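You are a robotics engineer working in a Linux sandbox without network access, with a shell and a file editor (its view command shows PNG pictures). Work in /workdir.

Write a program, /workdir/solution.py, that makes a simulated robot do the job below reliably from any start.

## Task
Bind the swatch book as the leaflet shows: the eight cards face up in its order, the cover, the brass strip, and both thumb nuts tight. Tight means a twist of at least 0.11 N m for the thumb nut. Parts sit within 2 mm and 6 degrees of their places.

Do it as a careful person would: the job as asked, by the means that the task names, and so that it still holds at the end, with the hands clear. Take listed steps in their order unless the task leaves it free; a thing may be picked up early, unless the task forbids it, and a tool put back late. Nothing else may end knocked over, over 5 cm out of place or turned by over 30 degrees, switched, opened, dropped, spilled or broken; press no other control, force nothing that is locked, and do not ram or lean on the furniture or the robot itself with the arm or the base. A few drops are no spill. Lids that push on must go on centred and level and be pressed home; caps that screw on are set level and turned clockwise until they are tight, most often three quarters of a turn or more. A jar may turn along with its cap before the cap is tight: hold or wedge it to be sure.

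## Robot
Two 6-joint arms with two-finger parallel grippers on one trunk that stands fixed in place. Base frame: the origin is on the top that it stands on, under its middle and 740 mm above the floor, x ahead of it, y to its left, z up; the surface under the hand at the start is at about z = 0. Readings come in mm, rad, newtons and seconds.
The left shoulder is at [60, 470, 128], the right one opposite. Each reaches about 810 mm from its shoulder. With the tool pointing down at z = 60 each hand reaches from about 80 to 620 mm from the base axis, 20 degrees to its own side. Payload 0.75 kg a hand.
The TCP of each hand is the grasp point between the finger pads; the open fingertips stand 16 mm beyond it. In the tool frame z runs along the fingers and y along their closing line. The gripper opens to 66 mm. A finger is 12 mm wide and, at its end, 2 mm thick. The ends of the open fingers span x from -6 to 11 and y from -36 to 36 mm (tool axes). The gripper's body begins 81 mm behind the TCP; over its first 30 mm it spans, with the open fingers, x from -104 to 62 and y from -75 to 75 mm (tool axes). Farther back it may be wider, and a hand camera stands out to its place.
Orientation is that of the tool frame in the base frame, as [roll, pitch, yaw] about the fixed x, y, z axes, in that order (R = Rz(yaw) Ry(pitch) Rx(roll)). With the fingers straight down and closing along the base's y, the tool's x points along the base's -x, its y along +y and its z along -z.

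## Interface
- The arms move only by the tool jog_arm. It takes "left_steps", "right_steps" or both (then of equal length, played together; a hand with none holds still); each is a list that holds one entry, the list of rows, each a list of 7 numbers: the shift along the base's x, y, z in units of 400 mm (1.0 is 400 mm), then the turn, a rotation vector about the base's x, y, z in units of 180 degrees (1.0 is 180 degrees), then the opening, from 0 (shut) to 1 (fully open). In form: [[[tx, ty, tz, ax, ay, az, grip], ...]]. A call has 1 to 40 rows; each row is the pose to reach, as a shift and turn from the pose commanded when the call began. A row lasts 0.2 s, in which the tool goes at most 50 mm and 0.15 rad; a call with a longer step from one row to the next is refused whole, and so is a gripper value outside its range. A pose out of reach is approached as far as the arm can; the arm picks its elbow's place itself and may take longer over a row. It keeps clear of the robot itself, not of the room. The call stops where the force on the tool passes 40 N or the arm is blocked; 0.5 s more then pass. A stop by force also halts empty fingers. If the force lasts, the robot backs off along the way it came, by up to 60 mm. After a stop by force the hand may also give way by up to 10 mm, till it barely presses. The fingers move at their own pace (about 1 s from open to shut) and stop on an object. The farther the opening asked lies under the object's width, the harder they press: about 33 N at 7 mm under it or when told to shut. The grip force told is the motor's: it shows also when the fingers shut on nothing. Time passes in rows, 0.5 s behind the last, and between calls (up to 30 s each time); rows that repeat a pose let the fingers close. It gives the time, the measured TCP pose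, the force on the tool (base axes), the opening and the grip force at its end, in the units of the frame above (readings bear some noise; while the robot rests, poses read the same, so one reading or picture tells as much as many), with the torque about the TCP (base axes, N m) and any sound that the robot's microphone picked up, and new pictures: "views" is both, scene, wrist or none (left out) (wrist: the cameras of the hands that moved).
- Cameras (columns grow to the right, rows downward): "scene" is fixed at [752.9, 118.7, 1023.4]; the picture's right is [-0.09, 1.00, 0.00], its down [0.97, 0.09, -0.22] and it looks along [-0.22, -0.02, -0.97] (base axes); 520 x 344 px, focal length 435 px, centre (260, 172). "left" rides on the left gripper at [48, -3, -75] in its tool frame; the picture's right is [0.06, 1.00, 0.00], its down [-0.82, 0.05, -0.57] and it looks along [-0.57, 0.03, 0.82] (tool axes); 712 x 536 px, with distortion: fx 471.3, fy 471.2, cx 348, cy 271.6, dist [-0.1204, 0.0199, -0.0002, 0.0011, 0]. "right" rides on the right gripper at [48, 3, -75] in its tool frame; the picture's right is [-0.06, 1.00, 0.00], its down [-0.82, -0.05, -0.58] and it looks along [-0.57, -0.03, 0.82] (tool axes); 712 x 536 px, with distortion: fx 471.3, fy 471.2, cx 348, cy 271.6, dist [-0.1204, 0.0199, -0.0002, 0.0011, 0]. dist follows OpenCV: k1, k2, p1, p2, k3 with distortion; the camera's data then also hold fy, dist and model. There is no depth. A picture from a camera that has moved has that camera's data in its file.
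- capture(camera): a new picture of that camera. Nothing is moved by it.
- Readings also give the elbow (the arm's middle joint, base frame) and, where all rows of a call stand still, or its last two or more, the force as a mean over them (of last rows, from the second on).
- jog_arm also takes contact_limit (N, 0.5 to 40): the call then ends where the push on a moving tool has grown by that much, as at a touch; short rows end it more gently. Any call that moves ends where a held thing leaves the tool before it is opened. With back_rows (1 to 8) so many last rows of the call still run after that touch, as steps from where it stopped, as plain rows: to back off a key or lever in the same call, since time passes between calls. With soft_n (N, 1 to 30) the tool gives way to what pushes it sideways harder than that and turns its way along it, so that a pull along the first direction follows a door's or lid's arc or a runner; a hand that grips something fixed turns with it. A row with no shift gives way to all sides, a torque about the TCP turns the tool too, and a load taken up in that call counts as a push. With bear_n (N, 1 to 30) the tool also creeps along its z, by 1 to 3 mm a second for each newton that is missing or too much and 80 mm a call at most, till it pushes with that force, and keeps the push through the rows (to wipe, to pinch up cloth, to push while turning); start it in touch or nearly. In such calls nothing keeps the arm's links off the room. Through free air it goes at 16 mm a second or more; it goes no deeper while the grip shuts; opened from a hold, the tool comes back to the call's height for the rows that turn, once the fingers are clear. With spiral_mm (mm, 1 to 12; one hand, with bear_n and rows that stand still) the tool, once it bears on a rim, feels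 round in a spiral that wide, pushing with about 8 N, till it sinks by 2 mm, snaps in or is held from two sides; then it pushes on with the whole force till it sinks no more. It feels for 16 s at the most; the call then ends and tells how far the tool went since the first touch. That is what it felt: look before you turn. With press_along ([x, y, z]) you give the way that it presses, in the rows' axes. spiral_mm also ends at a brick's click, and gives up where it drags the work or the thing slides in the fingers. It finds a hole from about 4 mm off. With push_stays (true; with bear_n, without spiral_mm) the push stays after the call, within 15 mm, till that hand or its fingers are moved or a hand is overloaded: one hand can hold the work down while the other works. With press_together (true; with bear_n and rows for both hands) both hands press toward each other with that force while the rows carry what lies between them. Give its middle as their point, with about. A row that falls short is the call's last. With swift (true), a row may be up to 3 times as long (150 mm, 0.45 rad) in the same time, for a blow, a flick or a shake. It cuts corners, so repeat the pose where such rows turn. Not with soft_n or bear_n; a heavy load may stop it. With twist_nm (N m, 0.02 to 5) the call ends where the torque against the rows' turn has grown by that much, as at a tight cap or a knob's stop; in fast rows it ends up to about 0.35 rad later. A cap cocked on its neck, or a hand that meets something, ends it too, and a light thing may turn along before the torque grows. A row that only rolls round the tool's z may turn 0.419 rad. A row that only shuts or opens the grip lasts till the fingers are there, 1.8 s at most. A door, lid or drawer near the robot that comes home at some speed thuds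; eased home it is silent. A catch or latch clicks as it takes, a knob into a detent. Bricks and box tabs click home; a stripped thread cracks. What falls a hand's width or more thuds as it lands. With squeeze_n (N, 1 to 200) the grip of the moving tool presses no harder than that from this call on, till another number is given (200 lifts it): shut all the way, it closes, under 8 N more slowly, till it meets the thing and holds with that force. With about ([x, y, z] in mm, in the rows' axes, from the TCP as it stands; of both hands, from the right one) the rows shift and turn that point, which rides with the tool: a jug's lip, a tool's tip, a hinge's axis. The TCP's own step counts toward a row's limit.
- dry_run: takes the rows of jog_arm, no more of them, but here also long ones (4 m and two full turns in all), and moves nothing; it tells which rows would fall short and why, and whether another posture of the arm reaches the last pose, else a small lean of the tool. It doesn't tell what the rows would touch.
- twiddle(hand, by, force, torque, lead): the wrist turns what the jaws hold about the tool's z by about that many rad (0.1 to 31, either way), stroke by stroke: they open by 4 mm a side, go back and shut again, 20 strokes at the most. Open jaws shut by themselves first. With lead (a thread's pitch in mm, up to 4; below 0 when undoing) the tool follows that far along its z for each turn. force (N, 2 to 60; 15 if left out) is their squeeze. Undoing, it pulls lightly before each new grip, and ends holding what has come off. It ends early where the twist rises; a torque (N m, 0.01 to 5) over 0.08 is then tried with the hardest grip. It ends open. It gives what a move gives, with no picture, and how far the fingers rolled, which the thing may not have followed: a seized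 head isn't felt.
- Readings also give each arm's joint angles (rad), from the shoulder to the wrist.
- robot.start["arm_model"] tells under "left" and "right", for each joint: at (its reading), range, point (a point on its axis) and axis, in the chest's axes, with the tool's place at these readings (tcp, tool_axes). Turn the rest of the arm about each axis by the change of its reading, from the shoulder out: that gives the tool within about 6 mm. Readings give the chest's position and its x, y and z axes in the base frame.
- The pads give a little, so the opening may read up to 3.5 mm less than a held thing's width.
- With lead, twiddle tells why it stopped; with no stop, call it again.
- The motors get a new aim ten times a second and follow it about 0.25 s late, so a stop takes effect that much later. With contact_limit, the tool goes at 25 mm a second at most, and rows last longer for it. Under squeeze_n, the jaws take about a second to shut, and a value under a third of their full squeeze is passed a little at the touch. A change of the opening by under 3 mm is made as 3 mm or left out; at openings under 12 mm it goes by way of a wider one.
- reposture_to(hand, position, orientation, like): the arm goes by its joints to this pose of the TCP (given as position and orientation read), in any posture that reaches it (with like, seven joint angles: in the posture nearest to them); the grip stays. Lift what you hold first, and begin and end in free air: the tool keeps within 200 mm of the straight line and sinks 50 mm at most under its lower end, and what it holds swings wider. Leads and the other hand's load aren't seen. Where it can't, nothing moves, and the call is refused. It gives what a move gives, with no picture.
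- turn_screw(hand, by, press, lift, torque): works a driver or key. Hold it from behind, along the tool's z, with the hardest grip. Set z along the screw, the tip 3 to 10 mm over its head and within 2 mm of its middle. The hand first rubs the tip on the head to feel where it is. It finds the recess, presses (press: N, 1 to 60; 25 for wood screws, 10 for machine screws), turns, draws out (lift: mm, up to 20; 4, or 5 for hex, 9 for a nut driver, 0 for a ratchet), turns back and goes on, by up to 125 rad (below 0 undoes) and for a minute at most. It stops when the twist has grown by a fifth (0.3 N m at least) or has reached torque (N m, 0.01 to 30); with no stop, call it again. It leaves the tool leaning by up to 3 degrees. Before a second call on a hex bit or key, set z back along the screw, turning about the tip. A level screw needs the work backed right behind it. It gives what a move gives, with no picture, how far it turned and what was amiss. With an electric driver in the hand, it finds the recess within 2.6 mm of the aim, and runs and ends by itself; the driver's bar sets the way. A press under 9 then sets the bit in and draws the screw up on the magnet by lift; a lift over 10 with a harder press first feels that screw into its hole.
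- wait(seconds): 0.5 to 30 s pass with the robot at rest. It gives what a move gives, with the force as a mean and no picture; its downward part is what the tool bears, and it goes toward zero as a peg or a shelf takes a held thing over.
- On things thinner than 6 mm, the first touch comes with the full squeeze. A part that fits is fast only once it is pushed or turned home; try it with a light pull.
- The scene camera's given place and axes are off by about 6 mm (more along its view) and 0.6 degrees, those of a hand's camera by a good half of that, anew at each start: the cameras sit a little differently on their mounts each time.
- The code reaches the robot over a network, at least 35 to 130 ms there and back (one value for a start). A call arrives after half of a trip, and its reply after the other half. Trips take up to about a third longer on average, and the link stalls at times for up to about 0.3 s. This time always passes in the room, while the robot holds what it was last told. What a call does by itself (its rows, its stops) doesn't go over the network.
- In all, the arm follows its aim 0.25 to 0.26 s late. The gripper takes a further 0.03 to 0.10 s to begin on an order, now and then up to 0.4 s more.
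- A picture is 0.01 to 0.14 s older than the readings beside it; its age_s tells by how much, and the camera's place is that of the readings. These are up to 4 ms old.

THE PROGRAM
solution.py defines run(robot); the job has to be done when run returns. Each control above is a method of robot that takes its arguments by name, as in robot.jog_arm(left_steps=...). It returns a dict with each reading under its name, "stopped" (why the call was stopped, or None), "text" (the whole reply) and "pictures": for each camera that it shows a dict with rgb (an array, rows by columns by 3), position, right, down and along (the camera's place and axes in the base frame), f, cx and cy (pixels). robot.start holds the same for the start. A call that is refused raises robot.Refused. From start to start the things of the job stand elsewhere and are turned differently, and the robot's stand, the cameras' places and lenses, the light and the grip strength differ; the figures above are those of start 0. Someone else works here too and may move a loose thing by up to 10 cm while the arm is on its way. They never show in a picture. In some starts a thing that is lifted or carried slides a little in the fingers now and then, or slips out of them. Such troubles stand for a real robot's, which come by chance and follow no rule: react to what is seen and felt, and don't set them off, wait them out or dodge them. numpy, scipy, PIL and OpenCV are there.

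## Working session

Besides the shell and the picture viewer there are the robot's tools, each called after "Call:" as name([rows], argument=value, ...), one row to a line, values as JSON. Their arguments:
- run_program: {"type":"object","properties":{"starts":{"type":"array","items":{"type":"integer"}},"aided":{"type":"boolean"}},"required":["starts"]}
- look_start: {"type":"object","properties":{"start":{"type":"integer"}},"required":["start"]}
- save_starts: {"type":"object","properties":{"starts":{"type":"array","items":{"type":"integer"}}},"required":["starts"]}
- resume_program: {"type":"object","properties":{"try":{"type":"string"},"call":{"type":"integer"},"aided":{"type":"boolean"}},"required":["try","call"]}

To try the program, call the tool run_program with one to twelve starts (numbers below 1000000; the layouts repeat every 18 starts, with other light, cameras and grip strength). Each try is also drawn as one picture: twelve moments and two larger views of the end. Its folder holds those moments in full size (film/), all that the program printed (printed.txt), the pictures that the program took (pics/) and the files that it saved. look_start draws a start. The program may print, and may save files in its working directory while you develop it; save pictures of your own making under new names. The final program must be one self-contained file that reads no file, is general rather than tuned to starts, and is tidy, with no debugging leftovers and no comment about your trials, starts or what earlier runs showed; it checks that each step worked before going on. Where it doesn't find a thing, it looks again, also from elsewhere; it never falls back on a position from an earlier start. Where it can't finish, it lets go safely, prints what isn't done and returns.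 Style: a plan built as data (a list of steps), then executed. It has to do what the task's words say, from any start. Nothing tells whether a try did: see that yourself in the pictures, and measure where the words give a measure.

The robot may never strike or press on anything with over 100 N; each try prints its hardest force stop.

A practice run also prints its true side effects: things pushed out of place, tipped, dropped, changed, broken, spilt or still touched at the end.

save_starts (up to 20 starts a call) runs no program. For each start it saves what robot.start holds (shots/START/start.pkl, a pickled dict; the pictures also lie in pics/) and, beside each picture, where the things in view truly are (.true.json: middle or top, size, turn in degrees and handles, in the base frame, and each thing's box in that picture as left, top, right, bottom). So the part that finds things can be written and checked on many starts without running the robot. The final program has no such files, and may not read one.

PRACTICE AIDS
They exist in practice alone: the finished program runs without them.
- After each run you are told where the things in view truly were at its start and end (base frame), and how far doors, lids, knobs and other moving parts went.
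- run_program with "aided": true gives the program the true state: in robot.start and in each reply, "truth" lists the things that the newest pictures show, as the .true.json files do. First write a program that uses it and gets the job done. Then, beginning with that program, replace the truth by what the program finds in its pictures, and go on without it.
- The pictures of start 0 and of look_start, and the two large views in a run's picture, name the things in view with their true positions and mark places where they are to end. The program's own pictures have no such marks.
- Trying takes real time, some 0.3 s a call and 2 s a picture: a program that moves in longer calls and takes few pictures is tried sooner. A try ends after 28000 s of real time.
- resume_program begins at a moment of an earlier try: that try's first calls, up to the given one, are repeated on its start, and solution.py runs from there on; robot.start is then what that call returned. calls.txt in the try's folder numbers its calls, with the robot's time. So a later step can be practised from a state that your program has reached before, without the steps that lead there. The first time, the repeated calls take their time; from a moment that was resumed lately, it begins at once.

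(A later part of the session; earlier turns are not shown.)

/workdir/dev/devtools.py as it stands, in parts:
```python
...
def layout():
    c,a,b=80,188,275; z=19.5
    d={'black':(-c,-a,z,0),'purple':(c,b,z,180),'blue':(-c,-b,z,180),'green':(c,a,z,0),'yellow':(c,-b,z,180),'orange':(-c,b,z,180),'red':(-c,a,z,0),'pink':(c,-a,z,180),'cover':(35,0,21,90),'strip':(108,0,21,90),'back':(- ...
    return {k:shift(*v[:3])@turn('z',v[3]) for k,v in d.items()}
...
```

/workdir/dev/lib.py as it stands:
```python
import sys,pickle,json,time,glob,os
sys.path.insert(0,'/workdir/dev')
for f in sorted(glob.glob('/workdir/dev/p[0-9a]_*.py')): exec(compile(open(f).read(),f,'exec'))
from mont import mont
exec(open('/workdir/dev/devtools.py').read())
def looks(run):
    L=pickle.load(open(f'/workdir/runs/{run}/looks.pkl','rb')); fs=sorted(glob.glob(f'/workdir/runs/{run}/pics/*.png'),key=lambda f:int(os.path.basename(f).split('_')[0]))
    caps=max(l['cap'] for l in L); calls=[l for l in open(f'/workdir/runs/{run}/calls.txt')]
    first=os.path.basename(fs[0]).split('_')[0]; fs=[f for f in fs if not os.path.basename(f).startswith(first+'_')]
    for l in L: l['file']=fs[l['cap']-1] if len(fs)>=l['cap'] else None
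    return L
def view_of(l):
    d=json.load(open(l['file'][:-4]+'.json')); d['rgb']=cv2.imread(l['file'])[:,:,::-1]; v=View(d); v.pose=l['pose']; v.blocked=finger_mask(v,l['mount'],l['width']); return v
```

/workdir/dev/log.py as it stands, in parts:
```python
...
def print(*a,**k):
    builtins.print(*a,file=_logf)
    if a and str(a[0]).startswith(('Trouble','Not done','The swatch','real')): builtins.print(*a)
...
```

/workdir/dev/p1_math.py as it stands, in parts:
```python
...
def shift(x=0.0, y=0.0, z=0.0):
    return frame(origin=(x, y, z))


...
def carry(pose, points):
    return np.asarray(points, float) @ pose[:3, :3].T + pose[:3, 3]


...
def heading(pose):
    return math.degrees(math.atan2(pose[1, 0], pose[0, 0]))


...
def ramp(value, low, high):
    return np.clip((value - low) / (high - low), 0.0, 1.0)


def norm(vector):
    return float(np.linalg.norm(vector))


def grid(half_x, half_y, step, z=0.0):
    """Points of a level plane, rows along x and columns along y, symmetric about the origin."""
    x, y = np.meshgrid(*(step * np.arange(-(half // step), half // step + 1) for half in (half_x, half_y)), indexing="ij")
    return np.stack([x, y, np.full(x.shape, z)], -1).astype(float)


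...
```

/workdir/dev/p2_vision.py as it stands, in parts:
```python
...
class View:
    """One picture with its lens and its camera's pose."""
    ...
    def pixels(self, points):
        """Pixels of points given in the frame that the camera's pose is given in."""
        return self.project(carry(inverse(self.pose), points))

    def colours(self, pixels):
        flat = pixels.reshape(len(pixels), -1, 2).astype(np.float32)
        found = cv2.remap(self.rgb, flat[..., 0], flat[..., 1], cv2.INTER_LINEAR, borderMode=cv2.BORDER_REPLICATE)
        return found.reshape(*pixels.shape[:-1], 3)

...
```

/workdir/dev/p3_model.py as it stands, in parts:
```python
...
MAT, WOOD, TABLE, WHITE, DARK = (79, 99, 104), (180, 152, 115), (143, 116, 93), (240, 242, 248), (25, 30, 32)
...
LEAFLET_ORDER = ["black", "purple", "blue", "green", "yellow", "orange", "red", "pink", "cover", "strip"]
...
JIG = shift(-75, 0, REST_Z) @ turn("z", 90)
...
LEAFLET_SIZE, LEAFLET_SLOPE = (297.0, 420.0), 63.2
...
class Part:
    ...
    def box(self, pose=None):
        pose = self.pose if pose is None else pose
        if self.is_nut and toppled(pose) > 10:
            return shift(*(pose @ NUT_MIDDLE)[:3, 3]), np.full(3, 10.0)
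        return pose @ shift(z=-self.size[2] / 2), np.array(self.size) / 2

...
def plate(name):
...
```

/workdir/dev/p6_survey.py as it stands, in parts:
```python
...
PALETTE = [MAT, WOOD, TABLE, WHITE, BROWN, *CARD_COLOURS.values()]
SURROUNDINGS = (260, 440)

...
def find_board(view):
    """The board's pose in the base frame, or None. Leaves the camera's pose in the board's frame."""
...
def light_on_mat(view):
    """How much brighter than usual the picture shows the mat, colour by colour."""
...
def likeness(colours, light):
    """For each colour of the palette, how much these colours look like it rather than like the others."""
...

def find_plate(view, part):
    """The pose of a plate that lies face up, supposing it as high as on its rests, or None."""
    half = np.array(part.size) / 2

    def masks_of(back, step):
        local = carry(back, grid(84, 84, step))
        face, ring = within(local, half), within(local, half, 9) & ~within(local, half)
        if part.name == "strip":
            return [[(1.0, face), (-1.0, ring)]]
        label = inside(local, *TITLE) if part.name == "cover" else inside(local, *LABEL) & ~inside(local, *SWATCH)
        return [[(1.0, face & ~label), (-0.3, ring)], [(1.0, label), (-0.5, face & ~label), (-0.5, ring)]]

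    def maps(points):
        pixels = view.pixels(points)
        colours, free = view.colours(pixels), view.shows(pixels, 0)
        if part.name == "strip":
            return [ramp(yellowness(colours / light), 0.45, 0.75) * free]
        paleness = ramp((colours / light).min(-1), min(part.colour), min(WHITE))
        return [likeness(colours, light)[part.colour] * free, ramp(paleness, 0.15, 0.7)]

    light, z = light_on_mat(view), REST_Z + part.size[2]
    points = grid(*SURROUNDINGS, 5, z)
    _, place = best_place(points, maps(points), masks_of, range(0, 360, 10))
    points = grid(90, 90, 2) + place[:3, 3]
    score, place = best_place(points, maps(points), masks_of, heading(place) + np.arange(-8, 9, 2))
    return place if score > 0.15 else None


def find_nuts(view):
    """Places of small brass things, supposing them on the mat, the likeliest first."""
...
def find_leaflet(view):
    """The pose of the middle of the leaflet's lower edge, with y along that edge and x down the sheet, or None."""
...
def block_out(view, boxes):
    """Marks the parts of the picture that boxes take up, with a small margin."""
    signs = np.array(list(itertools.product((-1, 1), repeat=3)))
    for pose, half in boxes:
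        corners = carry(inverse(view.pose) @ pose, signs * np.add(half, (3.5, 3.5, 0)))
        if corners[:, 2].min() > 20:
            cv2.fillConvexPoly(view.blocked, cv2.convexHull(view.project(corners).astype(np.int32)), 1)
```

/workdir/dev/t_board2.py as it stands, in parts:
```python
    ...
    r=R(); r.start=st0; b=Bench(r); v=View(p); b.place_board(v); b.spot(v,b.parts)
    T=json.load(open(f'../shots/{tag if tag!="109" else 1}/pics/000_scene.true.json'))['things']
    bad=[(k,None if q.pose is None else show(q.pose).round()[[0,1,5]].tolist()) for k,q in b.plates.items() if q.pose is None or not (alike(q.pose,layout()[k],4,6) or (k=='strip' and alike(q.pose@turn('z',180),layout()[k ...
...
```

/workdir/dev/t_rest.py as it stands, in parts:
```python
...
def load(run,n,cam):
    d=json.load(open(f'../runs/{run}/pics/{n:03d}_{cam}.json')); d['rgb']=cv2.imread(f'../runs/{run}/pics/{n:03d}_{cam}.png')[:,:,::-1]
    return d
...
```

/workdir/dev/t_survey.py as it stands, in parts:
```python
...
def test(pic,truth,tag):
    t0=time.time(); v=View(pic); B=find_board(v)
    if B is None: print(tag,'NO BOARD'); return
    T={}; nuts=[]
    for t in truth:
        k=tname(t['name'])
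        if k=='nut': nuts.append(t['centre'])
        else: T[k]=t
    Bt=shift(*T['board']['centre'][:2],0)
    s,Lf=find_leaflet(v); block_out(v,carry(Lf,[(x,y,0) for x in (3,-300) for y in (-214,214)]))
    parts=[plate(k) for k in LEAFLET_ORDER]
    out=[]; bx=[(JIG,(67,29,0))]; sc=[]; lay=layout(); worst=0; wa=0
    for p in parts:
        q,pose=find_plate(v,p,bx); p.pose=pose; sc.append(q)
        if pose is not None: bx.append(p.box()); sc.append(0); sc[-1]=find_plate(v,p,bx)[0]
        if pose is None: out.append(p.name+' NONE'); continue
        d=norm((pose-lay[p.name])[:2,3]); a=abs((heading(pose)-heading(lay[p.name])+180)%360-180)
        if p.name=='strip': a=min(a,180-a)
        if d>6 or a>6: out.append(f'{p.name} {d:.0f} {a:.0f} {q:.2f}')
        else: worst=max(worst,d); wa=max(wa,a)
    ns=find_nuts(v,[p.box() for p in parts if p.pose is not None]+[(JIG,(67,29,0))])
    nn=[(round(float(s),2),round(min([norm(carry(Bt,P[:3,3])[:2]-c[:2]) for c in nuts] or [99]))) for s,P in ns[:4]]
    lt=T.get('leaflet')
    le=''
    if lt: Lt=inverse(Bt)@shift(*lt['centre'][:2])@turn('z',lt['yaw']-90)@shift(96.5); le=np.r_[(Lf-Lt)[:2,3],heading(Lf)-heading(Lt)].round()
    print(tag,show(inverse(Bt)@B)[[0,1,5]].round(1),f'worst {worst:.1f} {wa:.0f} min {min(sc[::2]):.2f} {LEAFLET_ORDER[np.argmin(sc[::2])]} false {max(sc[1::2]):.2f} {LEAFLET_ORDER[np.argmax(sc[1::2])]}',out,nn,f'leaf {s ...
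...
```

View /tmp/m.png

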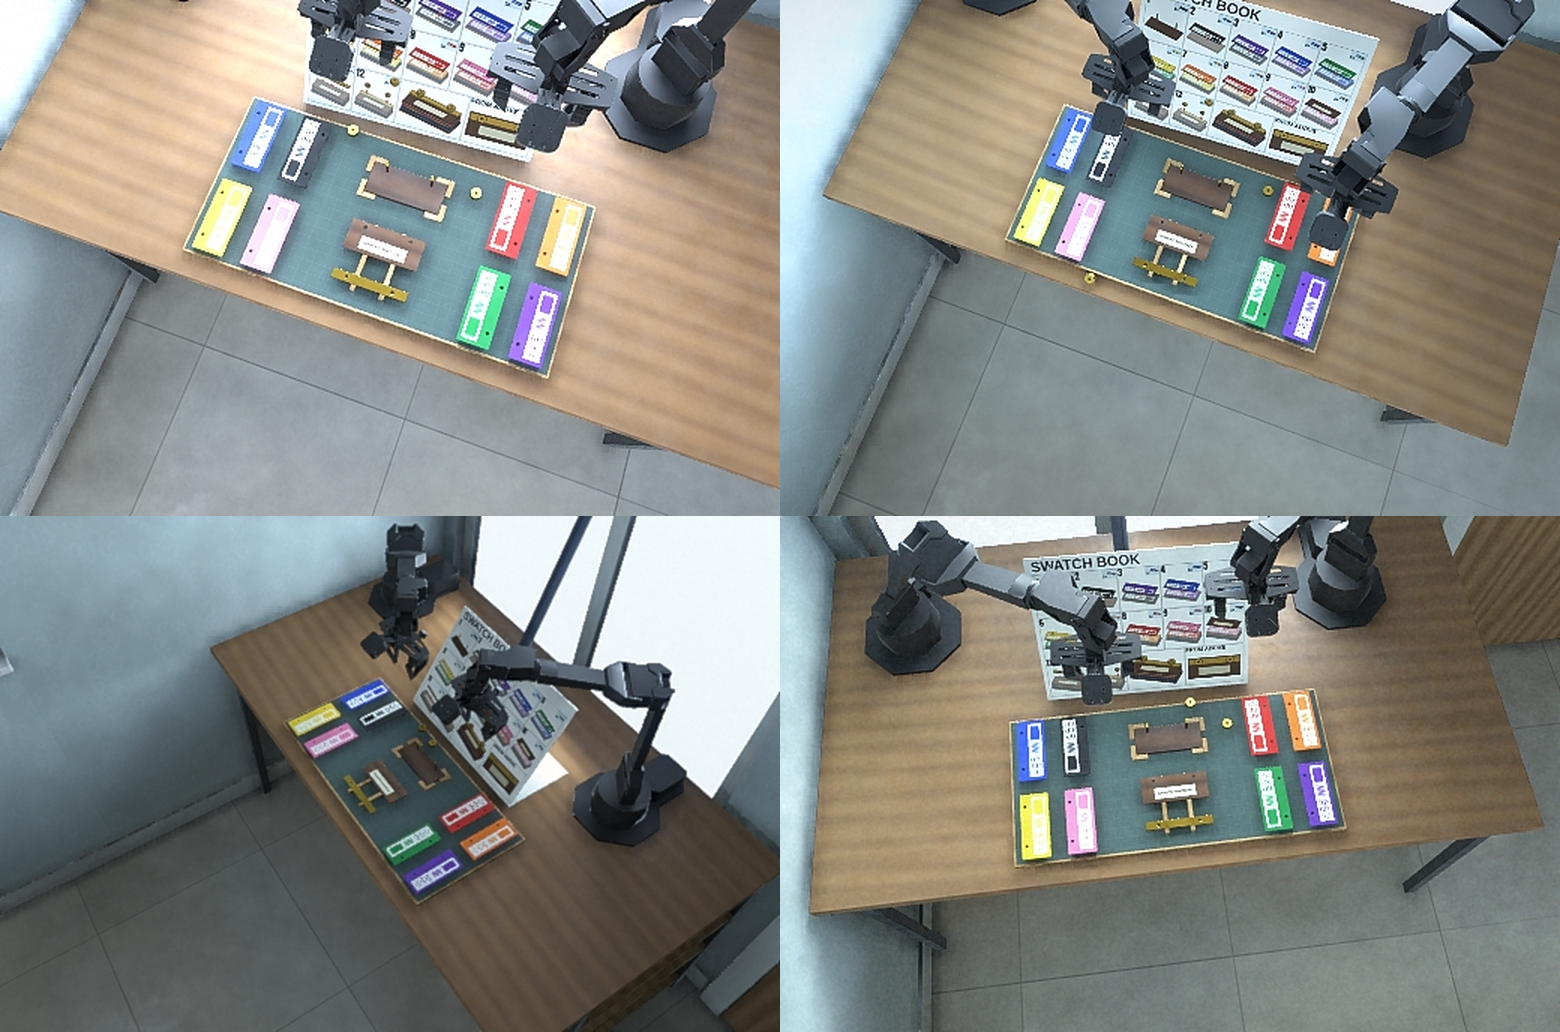

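```bash
cd /workdir/dev; cat > t_col2.py <<'EOF'
from t_board import *
rows=[]
for tag,p,c in cases:
    v=View(p); B=find_board(v)
    if B is None: print(tag,'NO BOARD'); continue
    light=light_on_mat(v); d={}
    for k in LEAFLET_ORDER:
        L=layout()[k]
        band=carry(L@shift(y=0 if k=='strip' else 16),grid(30,3,3).reshape(-1,3)); d[k]=np.median(v.colours(v.pixels(band)),0)
    d['white']=np.median(v.colours(v.pixels(carry(layout()['cover']@shift(0,-16),grid(30,1,1).reshape(-1,3)))),0)
    rows.append((tag,light,d,v,c))
pickle.dump(rows,open('/tmp/rows.pkl','wb'))
rows.sort(key=lambda r:r[1].mean())
for tag,light,d,v,c in rows[:4]+rows[20:70:10]+rows[-12:]:
    print(tag,light.round(2),' '.join(f"{k[:3]}{d[k].round().astype(int).tolist()}".replace(' ','') for k in ('yellow','orange','pink','red','green','blue','white','strip')))
EOF
python t_col2.py; grep -n "light_on_mat\|likeness(\|shows_colour\|yellowness" p[0-9a]_*.py | cut -c1-150; sed -n 120,219p p3_model.py
```

```text
5032 [0.65 0.68 0.68] yel[165,158,52] ora[175,103,48] pin[164,101,146] red[147,48,51] gre[33,106,64] blu[45,71,174] whi[168,177,172] str[136,123,56]
5008 [0.67 0.7  0.69] yel[196,185,56] ora[209,121,51] pin[180,111,155] red[171,54,53] gre[40,129,74] blu[50,76,184] whi[175,185,174] str[135,121,45]
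5042 [0.66 0.72 0.74] yel[184,180,50] ora[210,130,63] pin[178,112,166] red[171,57,62] gre[41,130,83] blu[48,84,220] whi[167,181,178] str[93,84,34]
5033 [0.69 0.72 0.72] yel[186,179,70] ora[173,101,49] pin[181,117,163] red[139,47,50] gre[41,116,73] blu[54,82,187] whi[183,193,186] str[111,102,46]
5024 [0.85 0.87 0.85] yel[226,213,53] ora[229,136,59] pin[225,140,190] red[195,63,63] gre[50,151,88] blu[55,93,227] whi[225,233,219] str[107,93,34]
5044 [0.83 0.91 0.95] yel[232,231,66] ora[247,157,76] pin[220,142,210] red[208,71,77] gre[52,164,106] blu[64,108,254] whi[212,232,231] str[129,117,47]
5027 [0.9  0.95 1.01] yel[220,215,63] ora[224,141,70] pin[223,143,213] red[196,68,76] gre[46,149,97] blu[57,96,245] whi[223,237,241] str[144,128,53]
5036 [0.98 1.02 1.02] yel[228,225,92] ora[209,126,54] pin[229,165,218] red[178,56,58] gre[53,162,101] blu[79,115,225] whi[228,229,226] str[115,99,38]
5051 [1.03 1.08 1.14] yel[253,252,100] ora[250,161,83] pin[253,178,251] red[211,71,78] gre[59,183,120] blu[82,126,254] whi[252,252,252] str[149,134,56]
1 [1.11 1.13 1.15] yel[244,238,89] ora[254,176,97] pin[244,164,224] red[240,85,90] gre[59,177,112] blu[84,122,243] whi[253,253,248] str[157,138,55]
5038 [1.13 1.16 1.17] yel[249,251,117] ora[247,183,109] pin[250,184,245] red[231,82,85] gre[66,195,126] blu[94,135,253] whi[250,253,253] str[155,138,56]
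5057 [1.15 1.17 1.18] yel[252,252,123] ora[249,173,98] pin[251,187,244] red[232,82,85] gre[65,195,125] blu[98,139,252] whi[251,252,251] str[161,142,56]
5026 [1.13 1.18 1.19] yel[254,254,109] ora[254,200,115] pin[254,194,254] red[254,96,101] gre[68,206,132] blu[88,135,254] whi[253,254,253] str[147,131,52]
5039 [1.21 1.19 1.14] yel[254,254,99] ora[254,173,91] pin[254,177,232] red[242,83,81] gre[71,192,116] blu[96,134,253] whi[254,253,251] str[182,156,59]
5034 [1.13 1.2  1.23] yel[249,255,142] ora[61,72,81] pin[250,199,254] red[221,79,84] gre[61,189,123] blu[95,141,254] whi[248,251,250] str[140,127,52]
5046 [1.16 1.23 1.22] yel[255,255,123] ora[243,157,73] pin[254,195,252] red[219,76,77] gre[60,183,113] blu[98,144,253] whi[252,253,253] str[146,133,52]
5052 [1.2  1.23 1.22] yel[244,246,119] ora[247,171,97] pin[246,179,238] red[235,85,88] gre[64,187,118] blu[100,139,251] whi[248,250,252] str[167,147,58]
5009 [1.2  1.24 1.21] yel[254,254,122] ora[254,196,119] pin[254,184,240] red[249,94,95] gre[69,203,127] blu[93,137,254] whi[253,254,252] str[164,147,56]
5045 [1.22 1.23 1.23] yel[254,254,133] ora[255,193,111] pin[254,195,254] red[254,97,100] gre[76,212,137] blu[88,131,254] whi[254,254,253] str[167,144,57]
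5047 [1.23 1.24 1.28] yel[255,255,136] ora[254,180,108] pin[254,196,254] red[244,87,93] gre[70,200,133] blu[103,141,253] whi[254,254,254] str[175,151,63]
5058 [1.49 1.5  1.54] yel[254,254,153] ora[255,225,141] pin[254,232,254] red[254,117,124] gre[84,236,156] blu[123,167,254] whi[254,254,254] str[192,170,72]
p6_survey.py:15:def yellowness(colours):
p6_survey.py:63:def light_on_mat(view):
p6_survey.py:72:def likeness(colours, light):
p6_survey.py:99:            return [ramp(yellowness(colours / light), 0.45, 0.75) * free]
p6_survey.py:101:        return [likeness(colours, light)[part.colour] * free, ramp(paleness, 0.15, 0.7)]
p6_survey.py:103:    light, z = light_on_mat(view), REST_Z + part.size[2]
p6_survey.py:116:    colours = np.where(view.shows(pixels, 0)[..., None], view.colours(pixels) / light_on_mat(view), BROWN)
p6_survey.py:117:    yellow = cv2.GaussianBlur(yellowness(colours), (0, 0), 4 / step)
p6_survey.py:120:    scores = (yellow - np.percentile(around, 80, axis=0)) * (yellow > yellowness(np.array(WOOD)))
p6_survey.py:130:def shows_colour(view, part, pose, screens):
p6_survey.py:134:        return np.percentile(yellowness(view.colours(pixels) / light_on_mat(view)), 60) > 0.62
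p6_survey.py:140:    odds = likeness(np.median(view.colours(pixels)[seen], 0), light_on_mat(view))
p7_bench.py:177:        if part is not arm.held and not shows_colour(view, part, fit.pose, screens):
    printed = contrast_of(WHITE, colour)
    if name == "cover":
        edges += rectangle(*TITLE, 0, printed, piece=4.0)
    if name in CARD_COLOURS:
        edges += rectangle(*LABEL, 0, printed, piece=4.0) + rectangle(*SWATCH, 0, -printed, piece=4.0, margin=3.0)
    if name not in ("black", "back"):
        for x in (-HOLE_X, HOLE_X):
            edges += circle(x, 0 if name == "strip" else HOLE_Y, 0, 3.2, contrast_of(DARK, colour), kind=HOLE)
    return Part(name, size, colour, edges)


def nut_hole(kind):
    return circle(0, 0, 0, 2.85, contrast_of((40, 30, 15), BRASS), count=16, kind=kind)


def nut_rim(z, radius, count=32):
    return circle(0, 0, z, radius, contrast_of(SHINY_BRASS, DULL), count=count, kind=RIM)


def thumb_nut(name):
    return Part(name, NUT_SIZE, BRASS, nut_rim(0, 9.27) + nut_hole(RIM))


def nut_outline(eye):
    """All edges of a nut that are seen from a point of its own frame."""
    sight = eye / norm(eye)
    edges = nut_rim(0, 9.27) + nut_rim(-9, 9.4) + nut_rim(-13, 5.7, 20)
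    if abs(sight[2]) > 0.25:
        edges += nut_hole(STEP).at(shift(z=-NUT_SIZE[2] * (sight[2] < 0)))
    if abs(sight[2]) < 0.9:
        for side, (radius, *ends) in itertools.product((-1, 1), NUT_DRUMS):
            out = np.cross(sight, (0, 0, side)) / norm(sight[:2])
            edges += path([out * radius + (0, 0, z) for z in ends], contrast_of(SHINY_BRASS, DULL), kind=RIM, piece=2.0,
                          up=np.cross(out, (0, 0, -1)))
    rays = edges.point[:, None] + np.arange(0.5, 20, 0.5)[:, None] * sight
    radii, z = np.linalg.norm(rays[..., :2], axis=-1), rays[..., 2]
    return edges[~np.any([(radii < radius - 0.3) & (z < top) & (z > bottom) for radius, top, bottom in NUT_DRUMS], (0, 2))]


# ---------------------------------------------------------------------------
# The hand, in the tool's frame
# ---------------------------------------------------------------------------

FULL_OPENING = 66.0
TIP_CORNERS = np.array([(7.2, 0, 16.25), (-1.9, 0, 16.25)])
MOUNTS = {"left": twist(np.r_[np.radians([-28.072, -26.445, 83.608]), 47.986, -2.845, -74.185]),
          "right": twist(np.r_[np.radians([-26.834, -28.531, 90.198]), 48.028, 2.871, -74.510])}


def on_finger(points, side, width):
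    """Points given outward from a pad, on the finger of that side."""
    return (np.asarray(points, float) + (0, width / 2, 0)) * (1, side, 1)


def finger_edges(width):
    lines = [(TIP_CORNERS, (0.12, 0.88), 6, (0, -1, 0)),
             ([TIP_CORNERS[1], (-20.17, 5.09, -33.6)], (0.03, 1.05), 24, (0, -1, 0)),
             ([(8.07, 1.81, 16.25), (15.95, 19.52, -23.6)], (0.03, 0.8), 16, (1, 0, 0))]
    pieces = []
    for side in (-1, 1):
        for ends, (first, last), count, out in lines:
            start, end = on_finger(ends, side, width)
            places = np.linspace(first, last, 2 * count + 1)[1::2]
            rows = [(end - start) * (last - first) / count * 0.45, np.multiply(out, (1, side, 1)),
                    contrast_of(RUBBER, (100, 110, 115))]
            pieces.append(Edges(start + np.outer(places, end - start), *(np.tile(row, (count, 1)) for row in rows),
                                np.full(count, RIM), np.zeros(count)))
    return sum(pieces[1:], pieces[0])


def finger_mask(view, mount, width):
    hull = [(8, 0, 16.5), (-2, 0, 16.5), (-22, 5, -36), (-22, 40, -50), (16, 19.5, -23.6), (20, 60, -40), (8.5, 2, 16.5)]
    mask = np.zeros_like(view.blocked)
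    for side in (-1, 1):
        pixels = view.project(carry(inverse(mount), on_finger(hull, side, width)))
        cv2.fillConvexPoly(mask, cv2.convexHull(pixels.astype(np.int32)), 1)
    return cv2.dilate(mask, np.ones((7, 7), np.uint8))


def hand_balls(*widths):
    """Balls that cover the hand with its fingers at these openings."""
    finger = np.array([(x, y, 16.25 - 50 * up, 0.5 + 5 * up) for up in (0, 0.1, 0.25, 0.5, 0.8, 1.1, 1.5)
                       for x in np.linspace(-1.9 - 18 * up, 7.2 + 10 * up, 3) for y in (5 * up, 1.8 + 22 * up)])
    fingers = [np.column_stack([on_finger(finger[:, :3], side, width), finger[:, 3]]) for side in (-1, 1) for width in widths]
    rail = [(x, y, -86, 20) for x in (-12, 12) for y in np.linspace(-60, 60, 7)]
    block = [(x, y, z, 27) for x, z in ((-95, -112), (-75, -122)) for y in (-12, 12)]
    return np.vstack(fingers + rail + block + [(52, 0, -83, 18), (35, 0, -85, 12), (-12, 0, -115, 38), (-10, 0, -155, 42)])


def finger_balls(*widths):
    balls = hand_balls(*widths)
    return balls[balls[:, 2] > -60]


def as_balls(points, radius=0.0):
    return np.column_stack([points, np.full(len(points), radius)])


def balls_at(pose, balls):
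    return np.column_stack([carry(pose, balls[:, :3]), balls[:, 3]])
```

```bash
cd /workdir/dev; sed -n 139,303p p7_bench.py
```

```text
    # Looking closely

    def slide(self, by):
        """The board is light. Where a clear sight of it does not square with the earlier ones, it has been dragged."""
        for arm in self.arms:
            arm.place_board(arm.board @ shift(*by))

    def register(self, arm, view, edges, least, reach, slack=0.0):
        """Learns from these edges in a hand's picture where that hand truly is. Tells whether they were there."""
        tool = inverse(arm.mount)
        fit = fit_edges(view, edges, inverse(view.pose), tool, np.hypot(1.3 * arm.doubt(), least), self.screens(arm), reach)
        if fit.share < 0.4 or fit.found < 10:
            return False
        before, seen, noise = arm.pose, inverse(fit.pose) @ tool, fit.covariance + np.diag(spread(0.3 * slack, slack) ** 2)
        arm.learn(seen, noise)
        if fit.share > 0.72 and fit.found > 60 and norm(gap(arm.pose, seen)[3:5]) > 1.8 + slack:
            arm.sightings.pop()
            self.slide(gap(seen, before)[3:5])
            arm.learn(seen, noise)
        view.pose = arm.pose @ arm.mount
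        return True

    def look(self, arm):
        """A picture of a hand's camera, placed by the board in it; if need be by the loose parts first."""
        arm.learn()
        view = arm.view()
        if max(arm.doubt()[:3]) > 0.025 or not self.register(arm, view, self.edges, spread(0.4, 1.2), 24):
            landmarks = sum((part.edges.at(part.pose) for part in self.lying()), self.edges)
            if self.register(arm, view, landmarks, spread(1.5, 5), 80, slack=2.0):
                self.register(arm, view, self.edges, spread(0.2, 0.6), 12)
        return view

    def match(self, arm, view, part, guess, sigma, reach, edges=None):
        """Fits a part to the picture near a guess. The fit's pose is on the board."""
        seen, screens = inverse(view.pose) @ guess, self.screens(arm, part)
        boxes = [(inverse(guess) @ pose, half) for pose, half in screens]
        fit = fit_edges(view, part.edges if edges is None else edges, seen, seen, sigma, boxes, reach)
        fit.pose = twist(untwist(view.pose @ fit.pose))
        if part is not arm.held and not shows_colour(view, part, fit.pose, screens):
            fit.share, fit.merit = 0.0, -math.inf
        return fit

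    def ways_to_lie(self, part):
        """Guesses at a lying part's pose, each with its spread; first the pose on record."""
        if part.is_nut:
            yield part.pose, spread(0.5, (4, 4, 0.15)) if toppled(part.pose) < 6 else spread((4, 4, 0.1), 2)
            middle = (part.pose @ NUT_MIDDLE)[:3, 3]
            levels = heights(grid(12, 12, 6).reshape(-1, 3) + middle, self.ground(part))
            for (by, count), level in itertools.product(((0, 1), (21, 6), (43, 10), (90, 12), (180, 1)), {min(levels), max(levels)}):
                for toward in np.arange(count) * 360 / count:
                    yield part.tipped((*middle[:2], level), toward, by), spread((8, 8, 0.1), 4.5) if by else spread(0.5, (6, 6, 3))
        else:
            yield part.pose, spread((1.5, 1.5, 2.5), (4, 4, 1.5))
            starts = part.pose, part.resting(part.pose, self.ground(part))
            for (roll, pitch, rise), start in itertools.product(
                    ((0, 0, 0), (20, 0, 5), (-20, 0, 5), (0, 14, 10), (0, -14, 10), (0, 0, 18), (38, 0, 12), (-38, 0, 12)), starts):
                yield raised(start, rise) @ turn("x", roll) @ turn("y", pitch), spread((8, 6, 6), (7, 7, 7))

    def locate(self, arm, part):
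        """Looks where a lying part is exactly. Tells whether it is about where it was seen."""
        view, fits = self.look(arm), []
        for guess, sigma in self.ways_to_lie(part):
            for reach in (80 if fits else 50, 8):
                edges = nut_outline((inverse(guess) @ view.pose)[:3, 3]) if part.is_nut else None
                fit = self.match(arm, view, part, guess, sigma, reach, edges)
                guess = fit.pose
                if not fits:
                    break
            fit.merit += 3 * (not fits or tilt(fit.pose) < 3)
            if part.is_nut:
                afloat = least_gap(as_balls(carry(fit.pose, part.underside())), self.ground(part) + self.posts)
                fit.merit -= max(0.0, abs(afloat) - 3)
                if not shows_even_top(view, fit.pose):
                    fit.share, fit.merit = 0.0, -math.inf
            fits.append(fit)
            if fit.good and fit.share > 0.88 and (len(fits) == 1 or not part.is_nut):
                break
        best = max(fits, key=lambda fit: fit.merit)
        if best.good and part.is_nut:
            tipping = Rotation.align_vectors([best.pose[:3, 2]], [part.pose[:3, 2]])[0].as_matrix()
            part.pose = frame(tipping @ part.pose[:3, :3], best.pose[:3, 3])
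        elif best.good:
            part.pose = best.pose
        return best.good

    def check_grip(self, arm):
        """Looks how the part sits in the fingers, unless its face is turned away."""
        view, part = self.look(arm), arm.held
        if toppled(inverse(arm.grip) @ arm.mount @ DOWN) > 60 and part.is_nut:
            return
        near = spread(1, (2, 2, 0.3)) if part.is_nut else spread((3, 5, 2), 2)
        for sigma, reach in ((near, 40), (spread((4, 15, 3), (8, 2, 5)), 100), (spread((15, 15, 3), (8, 2, 8)), 100)):
            fit = self.match(arm, view, part, arm.pose @ arm.grip, sigma, reach)
            if fit.good:
                arm.grip = inverse(arm.pose) @ fit.pose
                return
        raise Setback(f"the {part.name} is not in the fingers as it should be")

    def sight_nut(self, arm, nut):
        """Looks where a nut on its post is at the height on record; on brass only its hole shows well. Gives the eye."""
        view = self.look(arm)
        seen = inverse(view.pose) @ nut.pose
        fit = fit_edges(view, nut_hole(STEP), seen, seen, spread(0.05, (2.5, 2.5, 0.05)), reach=36)
        if fit.found < 7:
            raise Setback(f"the {nut.name} is not on its post")
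        nut.pose = frame(self.back.pose[:3, :3], (view.pose @ fit.pose)[:3, 3])
        return view.pose[:3, 3]

    def locate_posts(self, view, above):
        """The back has some play in its jig."""
        seen = inverse(view.pose) @ self.back.pose
        edges = post_edges(inverse(seen)[:3, 3], above)
        fit = fit_edges(view, edges, seen, seen, spread((0.01, 0.01, 0.4), (0.6, 0.6, 0.01)), reach=12)
        if fit.share > 0.5:
            self.back.pose = twist(untwist(view.pose @ fit.pose))

    # Moving

    def room(self, arm, joints, balls, obstacles):
        return least_gap(np.vstack([balls_at(arm.pose_at(joints), balls), arm.link_balls(joints)]), obstacles)

    def travel(self, arm, goal):
        """Takes a hand to a pose, by a way that is high enough to clear everything."""
        for other in self.arms:
            if other is not arm:
                self.park(other)
        self.swing(arm, arm.reach(goal))

    def swing(self, arm, end):
        balls, obstacles = hand_balls(arm.width), self.obstacles()
        if arm.held:
            balls = np.vstack([balls, as_balls(carry(arm.grip, arm.held.underside()), 4)])
        wanted = min(14.0, *(self.room(arm, joints, balls, obstacles) - 1 for joints in (arm.joints, end)))
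        best = (-np.inf, None)
        for first, last in sorted(itertools.product((0, 30, 60, 110), repeat=2), key=sum):
            way = [arm.joints, arm.above(arm.joints, first), arm.above(end, last), end]
            room = min(self.room(arm, joints, balls, obstacles) for start, stop in zip(way, way[1:])
                       for joints in np.linspace(start, stop, 2 + int(norm(stop - start) / 0.06)))
            best = max(best, (room, way), key=lambda entry: entry[0])
            if room > wanted:
                break
        arm.follow(best[1][1:], 34.0)

    def hover(self, part, pose, height):
        """A pose of the hand raised by a height, or by more till its fingers have room to be off course."""
        obstacles, balls = self.obstacles(part), finger_balls(0, opening_for(part))
        while height < 50 and least_gap(balls_at(raised(pose, height), balls), obstacles) < 6:
            height += 4
        return raised(pose, height)

    def lift(self, arm):
        """Lifts the held part away from what it leans on, and off the posts if it is on them or beside them."""
        part, pose = arm.held, arm.pose @ arm.grip
        if not part.is_nut and tilt(pose) > LEANING and not self.threaded(part, pose).any():
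            arm.line(shift(*10 * pose[:3, 2]) @ arm.pose)
        near = covered(np.array([post[:3, 3] for post, _ in self.posts]), [part.box(pose)], 12).any()
        rise = max(22.0, near * (self.back.pose[2, 3] + POST_HEIGHT + 8 - carry(pose, part.underside())[:, 2].min()))
        arm.rise(rise, rise)

    def park(self, arm):
        """Puts a hand straight ahead of its shoulder, out of the other's way and out of the scene camera's sight of the board."""
        pose = shift(*arm.shoulder + (330, 0, 50)) @ DOWN
        if norm((arm.pose - pose)[:3, 3]) > 50:
            self.swing(arm, arm.reach(pose))
            arm.settle()
```

```bash
cd /workdir/dev; python - <<'EOF'
s=open('p6_survey.py').read()
a=s.index('def likeness('); b=s.index('def find_plate')
new='''def likeness(colours, light):
    """For each colour of the palette, how much these colours look like it rather than like the others."""
    seen, odds = np.log(colours[..., None, :] / light + 10), 0.0
    level, seen = seen.mean(-1), seen - seen.mean(-1, keepdims=True)
    for gain, glare, chance in SHADES:
        known = np.log(np.minimum(np.multiply(PALETTE, gain) + glare, 255 / light) + 10)
        lighter, known = level - known.mean(-1), known - known.mean(-1, keepdims=True)
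        strength = np.clip(np.sum(seen * known, -1) / (np.sum(known ** 2, -1) + 1e-6), 0.75, 1.3)
        miss = np.sum((seen - strength[..., None] * known) ** 2, -1) / 0.008 + lighter ** 2 / 0.08
        odds = np.maximum(odds, chance * np.exp(-miss))
    return dict(zip(PALETTE, np.moveaxis(odds / (odds.sum(-1, keepdims=True) + 1e-7), -1, 0)))


'''
s=s[:a]+new+s[b:]
s=s.replace("SURROUNDINGS = (260, 440)","SHADES = [(1.0, 0, 1.0), (1.2, 0, 0.5), (1.1, 35, 0.3)]     # gain, glare, and how likely they are\nSURROUNDINGS = (260, 440)")
s=s.replace("""        paleness = ramp((colours / light).min(-1), min(part.colour), min(WHITE))
""","""        white = np.minimum(WHITE, 255 / light).min()
        paleness = ramp((colours / light).min(-1), min(min(part.colour), white - 25), white)
""")
s=s.replace("    return place if score > 0.15 else None","    SC.append(score)\n    return place if score > 0.15 else None")
open('/tmp/p6_try.py','w').write(s)
EOF
cat > t_col3.py <<'EOF'
from t_board import *
SC=[]
exec(open('/tmp/p6_try.py').read())
rows=pickle.load(open('/tmp/rows.pkl','rb')); rows.sort(key=lambda r:r[1].mean())
sel=(rows[:6]+rows[10:60:7]+rows[-14:])[int(sys.argv[1])::2]
for tag,light,d,v,c in sel:
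    out=[]
    for k in LEAFLET_ORDER:
        p=plate(k); v.blocked[:]=0; pl=find_plate(v,p); L=layout()[k]; t=SC[-1]
        ok=pl is not None and norm((pl-L)[:2,3])<5 and (abs((heading(pl)-heading(L)+180)%360-180)<7 or k=='strip')
        block_out(v,[p.box(L)]); find_plate(v,p)
        out.append(f"{k[:3]}{'' if ok else '!!'} {t:.2f}/{SC[-1]:.2f}")
    print(tag,light.mean().round(2),' '.join(out),flush=True)
EOF
(python t_col3.py 0 > /tmp/b0.txt 2>&1 & python t_col3.py 1 > /tmp/b1.txt 2>&1; wait); cat /tmp/b0.txt /tmp/b1.txt | sort -k2,2n
python - <<'EOF'
import numpy as np,cv2,os
S=sorted(map(int,os.listdir('/workdir/shots'))); R=[]
for cam in ('left','right','scene'):
    M={i:np.median(cv2.imread(f'/workdir/shots/{i}/pics/000_{cam}.png').reshape(-1,3).mean(1)) for i in S}
    r={i:M[i]/np.median([M[j] for j in S if j%18==i%18]) for i in S}; R.append(r)
    o=sorted(S,key=r.get); print(cam,[(i,round(r[i],2)) for i in o[:4]+o[-6:]])
print(np.corrcoef([[r[i] for i in S] for r in R]).round(2))
EOF
```

```text
5032 0.67 bla 0.34/0.22 pur 0.85/0.04 blu 0.57/0.01 gre 0.69/0.04 yel 0.54/0.03 ora 0.53/0.02 red 0.68/0.00 pin 0.79/0.08 cov 0.58/0.20 str!! 0.84/0.84
5008 0.69 bla 0.39/0.18 pur 0.83/0.08 blu 0.51/0.04 gre 0.74/0.00 yel 0.56/0.04 ora 0.73/0.11 red 0.76/0.00 pin 0.79/0.06 cov 0.58/0.29 str 0.80/0.81
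5033 0.71 bla 0.29/0.21 pur 0.74/0.04 blu 0.51/0.04 gre 0.58/0.07 yel 0.46/0.02 ora 0.49/0.02 red 0.59/0.04 pin 0.68/0.08 cov 0.53/0.29 str!! 0.84/0.84
5042 0.71 bla 0.42/0.15 pur 0.75/0.02 blu 0.66/0.02 gre 0.66/0.01 yel 0.63/0.02 ora 0.53/0.02 red 0.64/0.00 pin 0.80/0.06 cov 0.63/0.28 str!! 0.81/0.81
5003 0.75 bla 0.55/0.16 pur 0.68/0.02 blu 0.76/0.01 gre 0.72/0.00 yel 0.78/0.02 ora 0.59/0.02 red 0.73/0.00 pin 0.89/0.03 cov 0.57/0.23 str 0.77/0.69
5013 0.76 bla 0.36/0.16 pur 0.81/0.01 blu 0.54/0.01 gre 0.73/0.01 yel 0.56/0.02 ora 0.59/0.02 red 0.69/0.00 pin 0.70/0.03 cov 0.56/0.31 str 0.70/0.80
5025 0.79 bla 0.57/0.16 pur 0.82/0.02 blu 0.77/0.00 gre 0.80/0.00 yel 0.82/0.02 ora 0.70/0.07 red 0.80/0.00 pin 0.88/0.03 cov 0.61/0.32 str 0.76/0.78
13 0.84 bla 0.53/0.30 pur 0.72/0.01 blu 0.74/0.00 gre 0.70/0.00 yel 0.75/0.02 ora 0.57/0.01 red 0.71/0.00 pin 0.84/0.05 cov 0.61/0.29 str 0.69/0.78
5040 0.87 bla 0.44/0.19 pur 0.81/0.00 blu 0.59/0.02 gre 0.76/0.00 yel 0.65/0.02 ora 0.52/0.04 red 0.77/0.00 pin 0.79/0.02 cov 0.58/0.26 str!! 0.78/0.78
5043 0.9 bla 0.55/0.23 pur 0.80/0.00 blu 0.75/0.00 gre 0.75/0.01 yel 0.80/0.02 ora 0.23/0.07 red 0.75/0.00 pin 0.85/0.02 cov 0.58/0.30 str 0.74/0.72
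0 0.94 bla 0.54/0.16 pur 0.82/0.00 blu 0.72/0.01 gre 0.79/0.00 yel 0.79/0.02 ora 0.66/0.03 red 0.81/0.00 pin 0.87/0.01 cov 0.58/0.25 str 0.75/0.79
2 0.98 bla 0.57/0.17 pur 0.82/0.00 blu 0.75/0.00 gre 0.80/0.00 yel 0.82/0.02 ora 0.65/0.06 red 0.80/0.00 pin 0.90/0.02 cov 0.58/0.33 str 0.76/0.79
5050 1.03 bla 0.49/0.13 pur 0.81/0.00 blu 0.71/0.00 gre 0.78/0.01 yel 0.60/0.02 ora 0.54/0.07 red 0.79/0.00 pin 0.82/0.04 cov 0.57/0.30 str!! 0.82/0.82
109 1.09 bla 0.48/0.10 pur 0.84/0.01 blu 0.64/0.01 gre 0.77/0.02 yel 0.65/0.02 ora 0.57/0.09 red 0.77/0.00 pin 0.82/0.02 cov 0.56/0.31 str!! 0.84/0.83
1 1.13 bla 0.48/0.18 pur 0.80/0.00 blu 0.69/0.01 gre 0.75/0.00 yel 0.59/0.02 ora 0.48/0.16 red 0.75/0.00 pin 0.83/0.05 cov 0.56/0.20 str 0.72/0.77
5 1.13 bla 0.53/0.16 pur 0.80/0.00 blu 0.74/0.00 gre 0.75/0.01 yel 0.64/0.01 ora 0.45/0.15 red 0.78/0.00 pin 0.85/0.04 cov 0.57/0.17 str 0.73/0.77
5006 1.13 bla 0.51/0.18 pur 0.78/0.00 blu 0.73/0.01 gre 0.72/0.01 yel 0.54/0.02 ora 0.41/0.17 red 0.73/0.00 pin 0.80/0.03 cov 0.57/0.20 str!! 0.74/0.74
5038 1.16 bla 0.35/0.15 pur 0.82/0.00 blu 0.70/0.00 gre 0.77/0.00 yel 0.43/0.02 ora 0.35/0.23 red 0.80/0.00 pin 0.82/0.05 cov 0.56/0.22 str 0.67/0.70
5026 1.17 bla 0.61/0.19 pur 0.85/0.00 blu 0.75/0.00 gre 0.81/0.00 yel 0.47/0.02 ora 0.33/0.24 red 0.82/0.00 pin 0.76/0.04 cov 0.53/0.30 str!! 0.74/0.74
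5057 1.17 bla 0.45/0.15 pur 0.85/0.00 blu 0.71/0.00 gre 0.80/0.00 yel 0.42/0.02 ora 0.46/0.26 red 0.82/0.00 pin 0.80/0.04 cov 0.55/0.34 str 0.71/0.64
5039 1.18 bla 0.40/0.26 pur 0.82/0.02 blu 0.68/0.00 gre 0.74/0.02 yel 0.47/0.01 ora 0.42/0.22 red 0.78/0.00 pin 0.81/0.06 cov 0.57/0.31 str 0.73/0.81
5034 1.19 bla 0.40/0.18 pur 0.83/0.00 blu 0.68/0.01 gre 0.77/0.01 yel 0.25/0.01 ora!! 0.22/0.22 red 0.77/0.00 pin 0.62/0.03 cov 0.55/0.30 str 0.63/0.44
5046 1.2 bla 0.42/0.15 pur 0.84/0.01 blu 0.64/0.02 gre 0.78/0.00 yel 0.31/0.02 ora 0.56/0.24 red 0.80/0.00 pin 0.76/0.05 cov 0.59/0.32 str!! 0.82/0.82
5009 1.22 bla 0.53/0.18 pur 0.83/0.01 blu 0.73/0.00 gre 0.82/0.00 yel 0.39/0.02 ora!! 0.28/0.28 red 0.83/0.00 pin 0.83/0.04 cov 0.58/0.35 str 0.72/0.66
5052 1.22 bla 0.37/0.19 pur 0.82/0.01 blu 0.65/0.00 gre 0.77/0.01 yel 0.37/0.01 ora 0.42/0.26 red 0.81/0.00 pin 0.79/0.04 cov 0.61/0.31 str 0.70/0.66
5045 1.23 bla 0.55/0.17 pur 0.85/0.01 blu 0.72/0.00 gre 0.80/0.00 yel 0.30/0.01 ora 0.35/0.26 red 0.79/0.00 pin 0.74/0.05 cov 0.55/0.35 str 0.68/0.52
5047 1.25 bla 0.51/0.18 pur 0.81/0.01 blu 0.66/0.00 gre 0.78/0.00 yel 0.33/0.01 ora!! 0.27/0.27 red 0.81/0.00 pin 0.76/0.05 cov 0.59/0.31 str 0.67/0.51
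5058 1.51 bla 0.51/0.15 pur 0.84/0.01 blu 0.55/0.02 gre 0.81/0.00 yel 0.20/0.09 ora!! 0.22/0.22 red 0.71/0.01 pin 0.33/0.07 cov 0.57/0.27 str 0.64/0.18
left [(5029, np.float64(0.71)), (12, np.float64(0.71)), (5055, np.float64(0.74)), (5002, np.float64(0.77)), (5022, np.float64(1.2)), (5017, np.float64(1.22)), (5023, np.float64(1.22)), (5044, np.float64(1.23)), (5050, np.float64(1.23)), (5039, np.float64(1.29))]
right [(12, np.float64(0.77)), (5056, np.float64(0.79)), (11, np.float64(0.81)), (5059, np.float64(0.84)), (5039, np.float64(1.24)), (5019, np.float64(1.24)), (5036, np.float64(1.28)), (5047, np.float64(1.33)), (5057, np.float64(1.38)), (5017, np.float64(1.55))]
scene [(16, np.float64(0.74)), (5033, np.float64(0.75)), (5042, np.float64(0.78)), (5008, np.float64(0.79)), (14, np.float64(1.2)), (5057, np.float64(1.21)), (5019, np.float64(1.21)), (5030, np.float64(1.23)), (5050, np.float64(1.31)), (5058, np.float64(1.37))]
[[1.   0.55 0.4 ]
 [0.55 1.   0.44]
 [0.4  0.44 1.  ]]
```

```bash
cd /workdir/dev; python - <<'EOF'
s=open('/tmp/p6_try.py').read()
s=s.replace("SHADES = [(1.0, 0, 1.0), (1.2, 0, 0.5), (1.1, 35, 0.3)]     # gain, glare, and how likely they are","GLARES = [(0, 0, 0), (6, 6, 35)]    # daylight that glossy faces may mirror")
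s=s.replace("for gain, glare, chance in SHADES:","for glare in GLARES:").replace("np.multiply(PALETTE, gain) + glare","np.add(PALETTE, glare)").replace("chance * np.exp(-miss)","np.exp(-miss)")
open('/tmp/p6_try.py','w').write(s)
EOF
cat > t_col3.py <<'EOF'
from t_board import *
SC=[]
exec(open('/tmp/p6_try.py').read())
rows=pickle.load(open('/tmp/rows.pkl','rb')); rows.sort(key=lambda r:r[1].mean())
sel=(rows[:4]+rows[10:60:12]+rows[-12:])[int(sys.argv[1])::2]
for tag,light,d,v,c in sel:
    out=[]; v.blocked[:]=0; block_out(v,[plate('back').box(JIG)]); foot=find_leaflet(v); block_out(v,[(foot @ shift(-LEAFLET_SIZE[0] / 2, 0, -2), (*np.divide(LEAFLET_SIZE, 2), 6))])
    for k in LEAFLET_ORDER:
        p=plate(k); pl=find_plate(v,p); L=layout()[k]; t=SC[-1]
        ok=pl is not None and norm((pl-L)[:2,3])<5 and (abs((heading(pl)-heading(L)+180)%360-180)<7 or k=='strip')
        block_out(v,[p.box(L)]); find_plate(v,p)
        out.append(f"{k[:3]}{'' if ok else '!!'} {t:.2f}/{SC[-1]:.2f}")
    T=json.load(open(f'../shots/{tag if tag!="109" else 1}/pics/000_scene.true.json'))['things']; nuts=[np.subtract(t['centre'],(*c[:2],0)) for t in T if 'nut' in t['name']]
    print(tag,light.mean().round(2),' '.join(out),[round(min(norm(n[:2,3]-t[:2]) for t in nuts)) for n in find_nuts(v)],flush=True)
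EOF
(python t_col3.py 0 > /tmp/b0.txt 2>&1 & python t_col3.py 1 > /tmp/b1.txt 2>&1; wait); cat /tmp/b0.txt /tmp/b1.txt | sort -k2,2n
python - <<'EOF'
from PIL import Image
W=Image.new('RGB',(1424,804))
for k,(i,c) in enumerate(((5017,'right'),(5057,'right'),(5047,'right'),(5039,'left'),(5058,'left'),(5058,'right'),(5029,'left'),(5056,'right'),(5036,'right'),(5019,'right'),(5050,'left'),(5055,'left'))):
    W.paste(Image.open(f'/workdir/shots/{i}/pics/000_{c}.png').convert('RGB').resize((356,268),Image.LANCZOS),((k%4)*356,(k//4)*268))
W.save('/tmp/m.png')
EOF
```

```text
5032 0.67 bla 0.32/0.24 pur 0.76/0.00 blu 0.46/0.00 gre 0.61/0.04 yel 0.60/0.04 ora 0.63/0.00 red 0.64/0.01 pin 0.82/0.00 cov 0.33/0.11 str 0.72/0.08 [3, 4]
5008 0.69 bla 0.37/0.17 pur 0.83/0.02 blu 0.41/0.01 gre 0.71/0.00 yel 0.60/0.04 ora 0.77/0.05 red 0.74/0.00 pin 0.82/0.00 cov 0.55/0.13 str 0.80/0.13 [1, 4]
5033 0.71 bla!! 0.26/0.26 pur 0.61/0.00 blu 0.38/0.00 gre!! 0.52/0.07 yel 0.51/0.03 ora 0.57/0.01 red 0.57/0.04 pin 0.72/0.01 cov 0.44/0.19 str!! 0.60/0.07 [2, 4]
5042 0.71 bla 0.38/0.15 pur 0.66/0.01 blu 0.58/0.00 gre 0.59/0.01 yel 0.69/0.02 ora 0.62/0.04 red 0.59/0.00 pin 0.83/0.00 cov 0.58/0.15 str 0.70/0.14 [0, 4]
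5025 0.79 bla 0.54/0.15 pur 0.84/0.00 blu 0.72/0.00 gre 0.78/0.00 yel 0.85/0.02 ora 0.78/0.01 red 0.78/0.00 pin 0.91/0.00 cov 0.60/0.23 str 0.76/0.08 [0, 0]
5000 0.87 bla 0.33/0.17 pur 0.77/0.00 blu 0.64/0.00 gre 0.69/0.00 yel 0.78/0.03 ora 0.68/0.01 red 0.72/0.00 pin 0.88/0.00 cov 0.51/0.18 str 0.80/0.08 [1, 3]
5031 0.92 bla 0.38/0.25 pur 0.79/0.00 blu 0.60/0.02 gre 0.67/0.00 yel 0.77/0.02 ora 0.69/0.01 red 0.59/0.00 pin 0.83/0.00 cov 0.56/0.24 str 0.69/0.08 [1, 4]
5020 0.99 bla 0.47/0.16 pur 0.78/0.00 blu 0.65/0.00 gre 0.73/0.00 yel 0.81/0.02 ora 0.64/0.01 red 0.76/0.00 pin 0.87/0.00 cov 0.58/0.10 str 0.73/0.08 [1, 1]
5019 1.07 bla 0.39/0.14 pur 0.81/0.00 blu 0.46/0.00 gre 0.73/0.00 yel 0.59/0.02 ora 0.52/0.02 red 0.75/0.00 pin 0.75/0.00 cov 0.60/0.23 str 0.71/0.12 [2, 1, 342, 345, 344]
1 1.13 bla 0.42/0.18 pur 0.77/0.00 blu 0.55/0.00 gre 0.69/0.00 yel 0.74/0.02 ora 0.58/0.02 red 0.68/0.00 pin 0.73/0.00 cov 0.50/0.14 str 0.72/0.11 [2, 3]
5038 1.16 bla 0.33/0.15 pur 0.80/0.00 blu 0.55/0.00 gre 0.72/0.00 yel 0.65/0.02 ora 0.47/0.02 red 0.74/0.00 pin 0.75/0.00 cov 0.53/0.12 str 0.68/0.07 [1, 1]
5026 1.17 bla 0.59/0.14 pur 0.84/0.00 blu 0.63/0.00 gre 0.75/0.00 yel 0.69/0.05 ora 0.42/0.02 red 0.78/0.00 pin 0.68/0.00 cov 0.54/0.21 str 0.67/0.08 [1, 4]
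5057 1.17 bla 0.43/0.15 pur 0.84/0.00 blu 0.54/0.00 gre 0.76/0.01 yel 0.65/0.02 ora 0.57/0.03 red 0.77/0.00 pin 0.71/0.00 cov 0.53/0.22 str 0.71/0.07 [1, 1]
5039 1.18 bla 0.34/0.13 pur 0.75/0.00 blu 0.53/0.00 gre 0.66/0.02 yel 0.68/0.02 ora 0.54/0.03 red 0.69/0.00 pin 0.77/0.00 cov 0.52/0.22 str 0.73/0.07 [1, 1]
5034 1.19 bla 0.37/0.17 pur 0.79/0.00 blu 0.48/0.00 gre 0.70/0.01 yel 0.45/0.02 ora!! 0.05/0.02 red 0.70/0.00 pin 0.52/0.00 cov 0.54/0.21 str 0.64/0.08 [1, 7]
5046 1.2 bla 0.36/0.15 pur 0.83/0.00 blu 0.45/0.00 gre 0.72/0.01 yel 0.51/0.02 ora 0.65/0.02 red 0.73/0.00 pin 0.71/0.00 cov 0.56/0.20 str 0.67/0.08 [1, 2]
5009 1.22 bla 0.50/0.18 pur 0.83/0.00 blu 0.60/0.00 gre 0.77/0.00 yel 0.63/0.02 ora 0.42/0.02 red 0.79/0.00 pin 0.75/0.00 cov 0.55/0.22 str 0.72/0.07 [0, 1]
5052 1.22 bla 0.32/0.16 pur 0.80/0.00 blu 0.46/0.00 gre 0.70/0.01 yel 0.60/0.01 ora 0.54/0.03 red 0.74/0.00 pin 0.70/0.00 cov 0.54/0.20 str 0.71/0.09 [1, 7]
5045 1.23 bla 0.51/0.18 pur 0.84/0.00 blu 0.59/0.00 gre 0.73/0.01 yel 0.53/0.02 ora 0.48/0.03 red 0.72/0.00 pin 0.67/0.00 cov 0.51/0.18 str 0.68/0.07 [1, 0]
5047 1.25 bla 0.47/0.19 pur 0.80/0.00 blu 0.45/0.00 gre 0.72/0.00 yel 0.57/0.01 ora 0.29/0.04 red 0.76/0.00 pin 0.64/0.00 cov 0.57/0.23 str 0.67/0.08 [1, 5]
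5058 1.51 bla 0.48/0.15 pur 0.82/0.00 blu 0.24/0.00 gre 0.73/0.01 yel 0.28/0.14 ora 0.25/0.05 red 0.63/0.00 pin 0.22/0.02 cov 0.55/0.19 str 0.65/0.00 []
```

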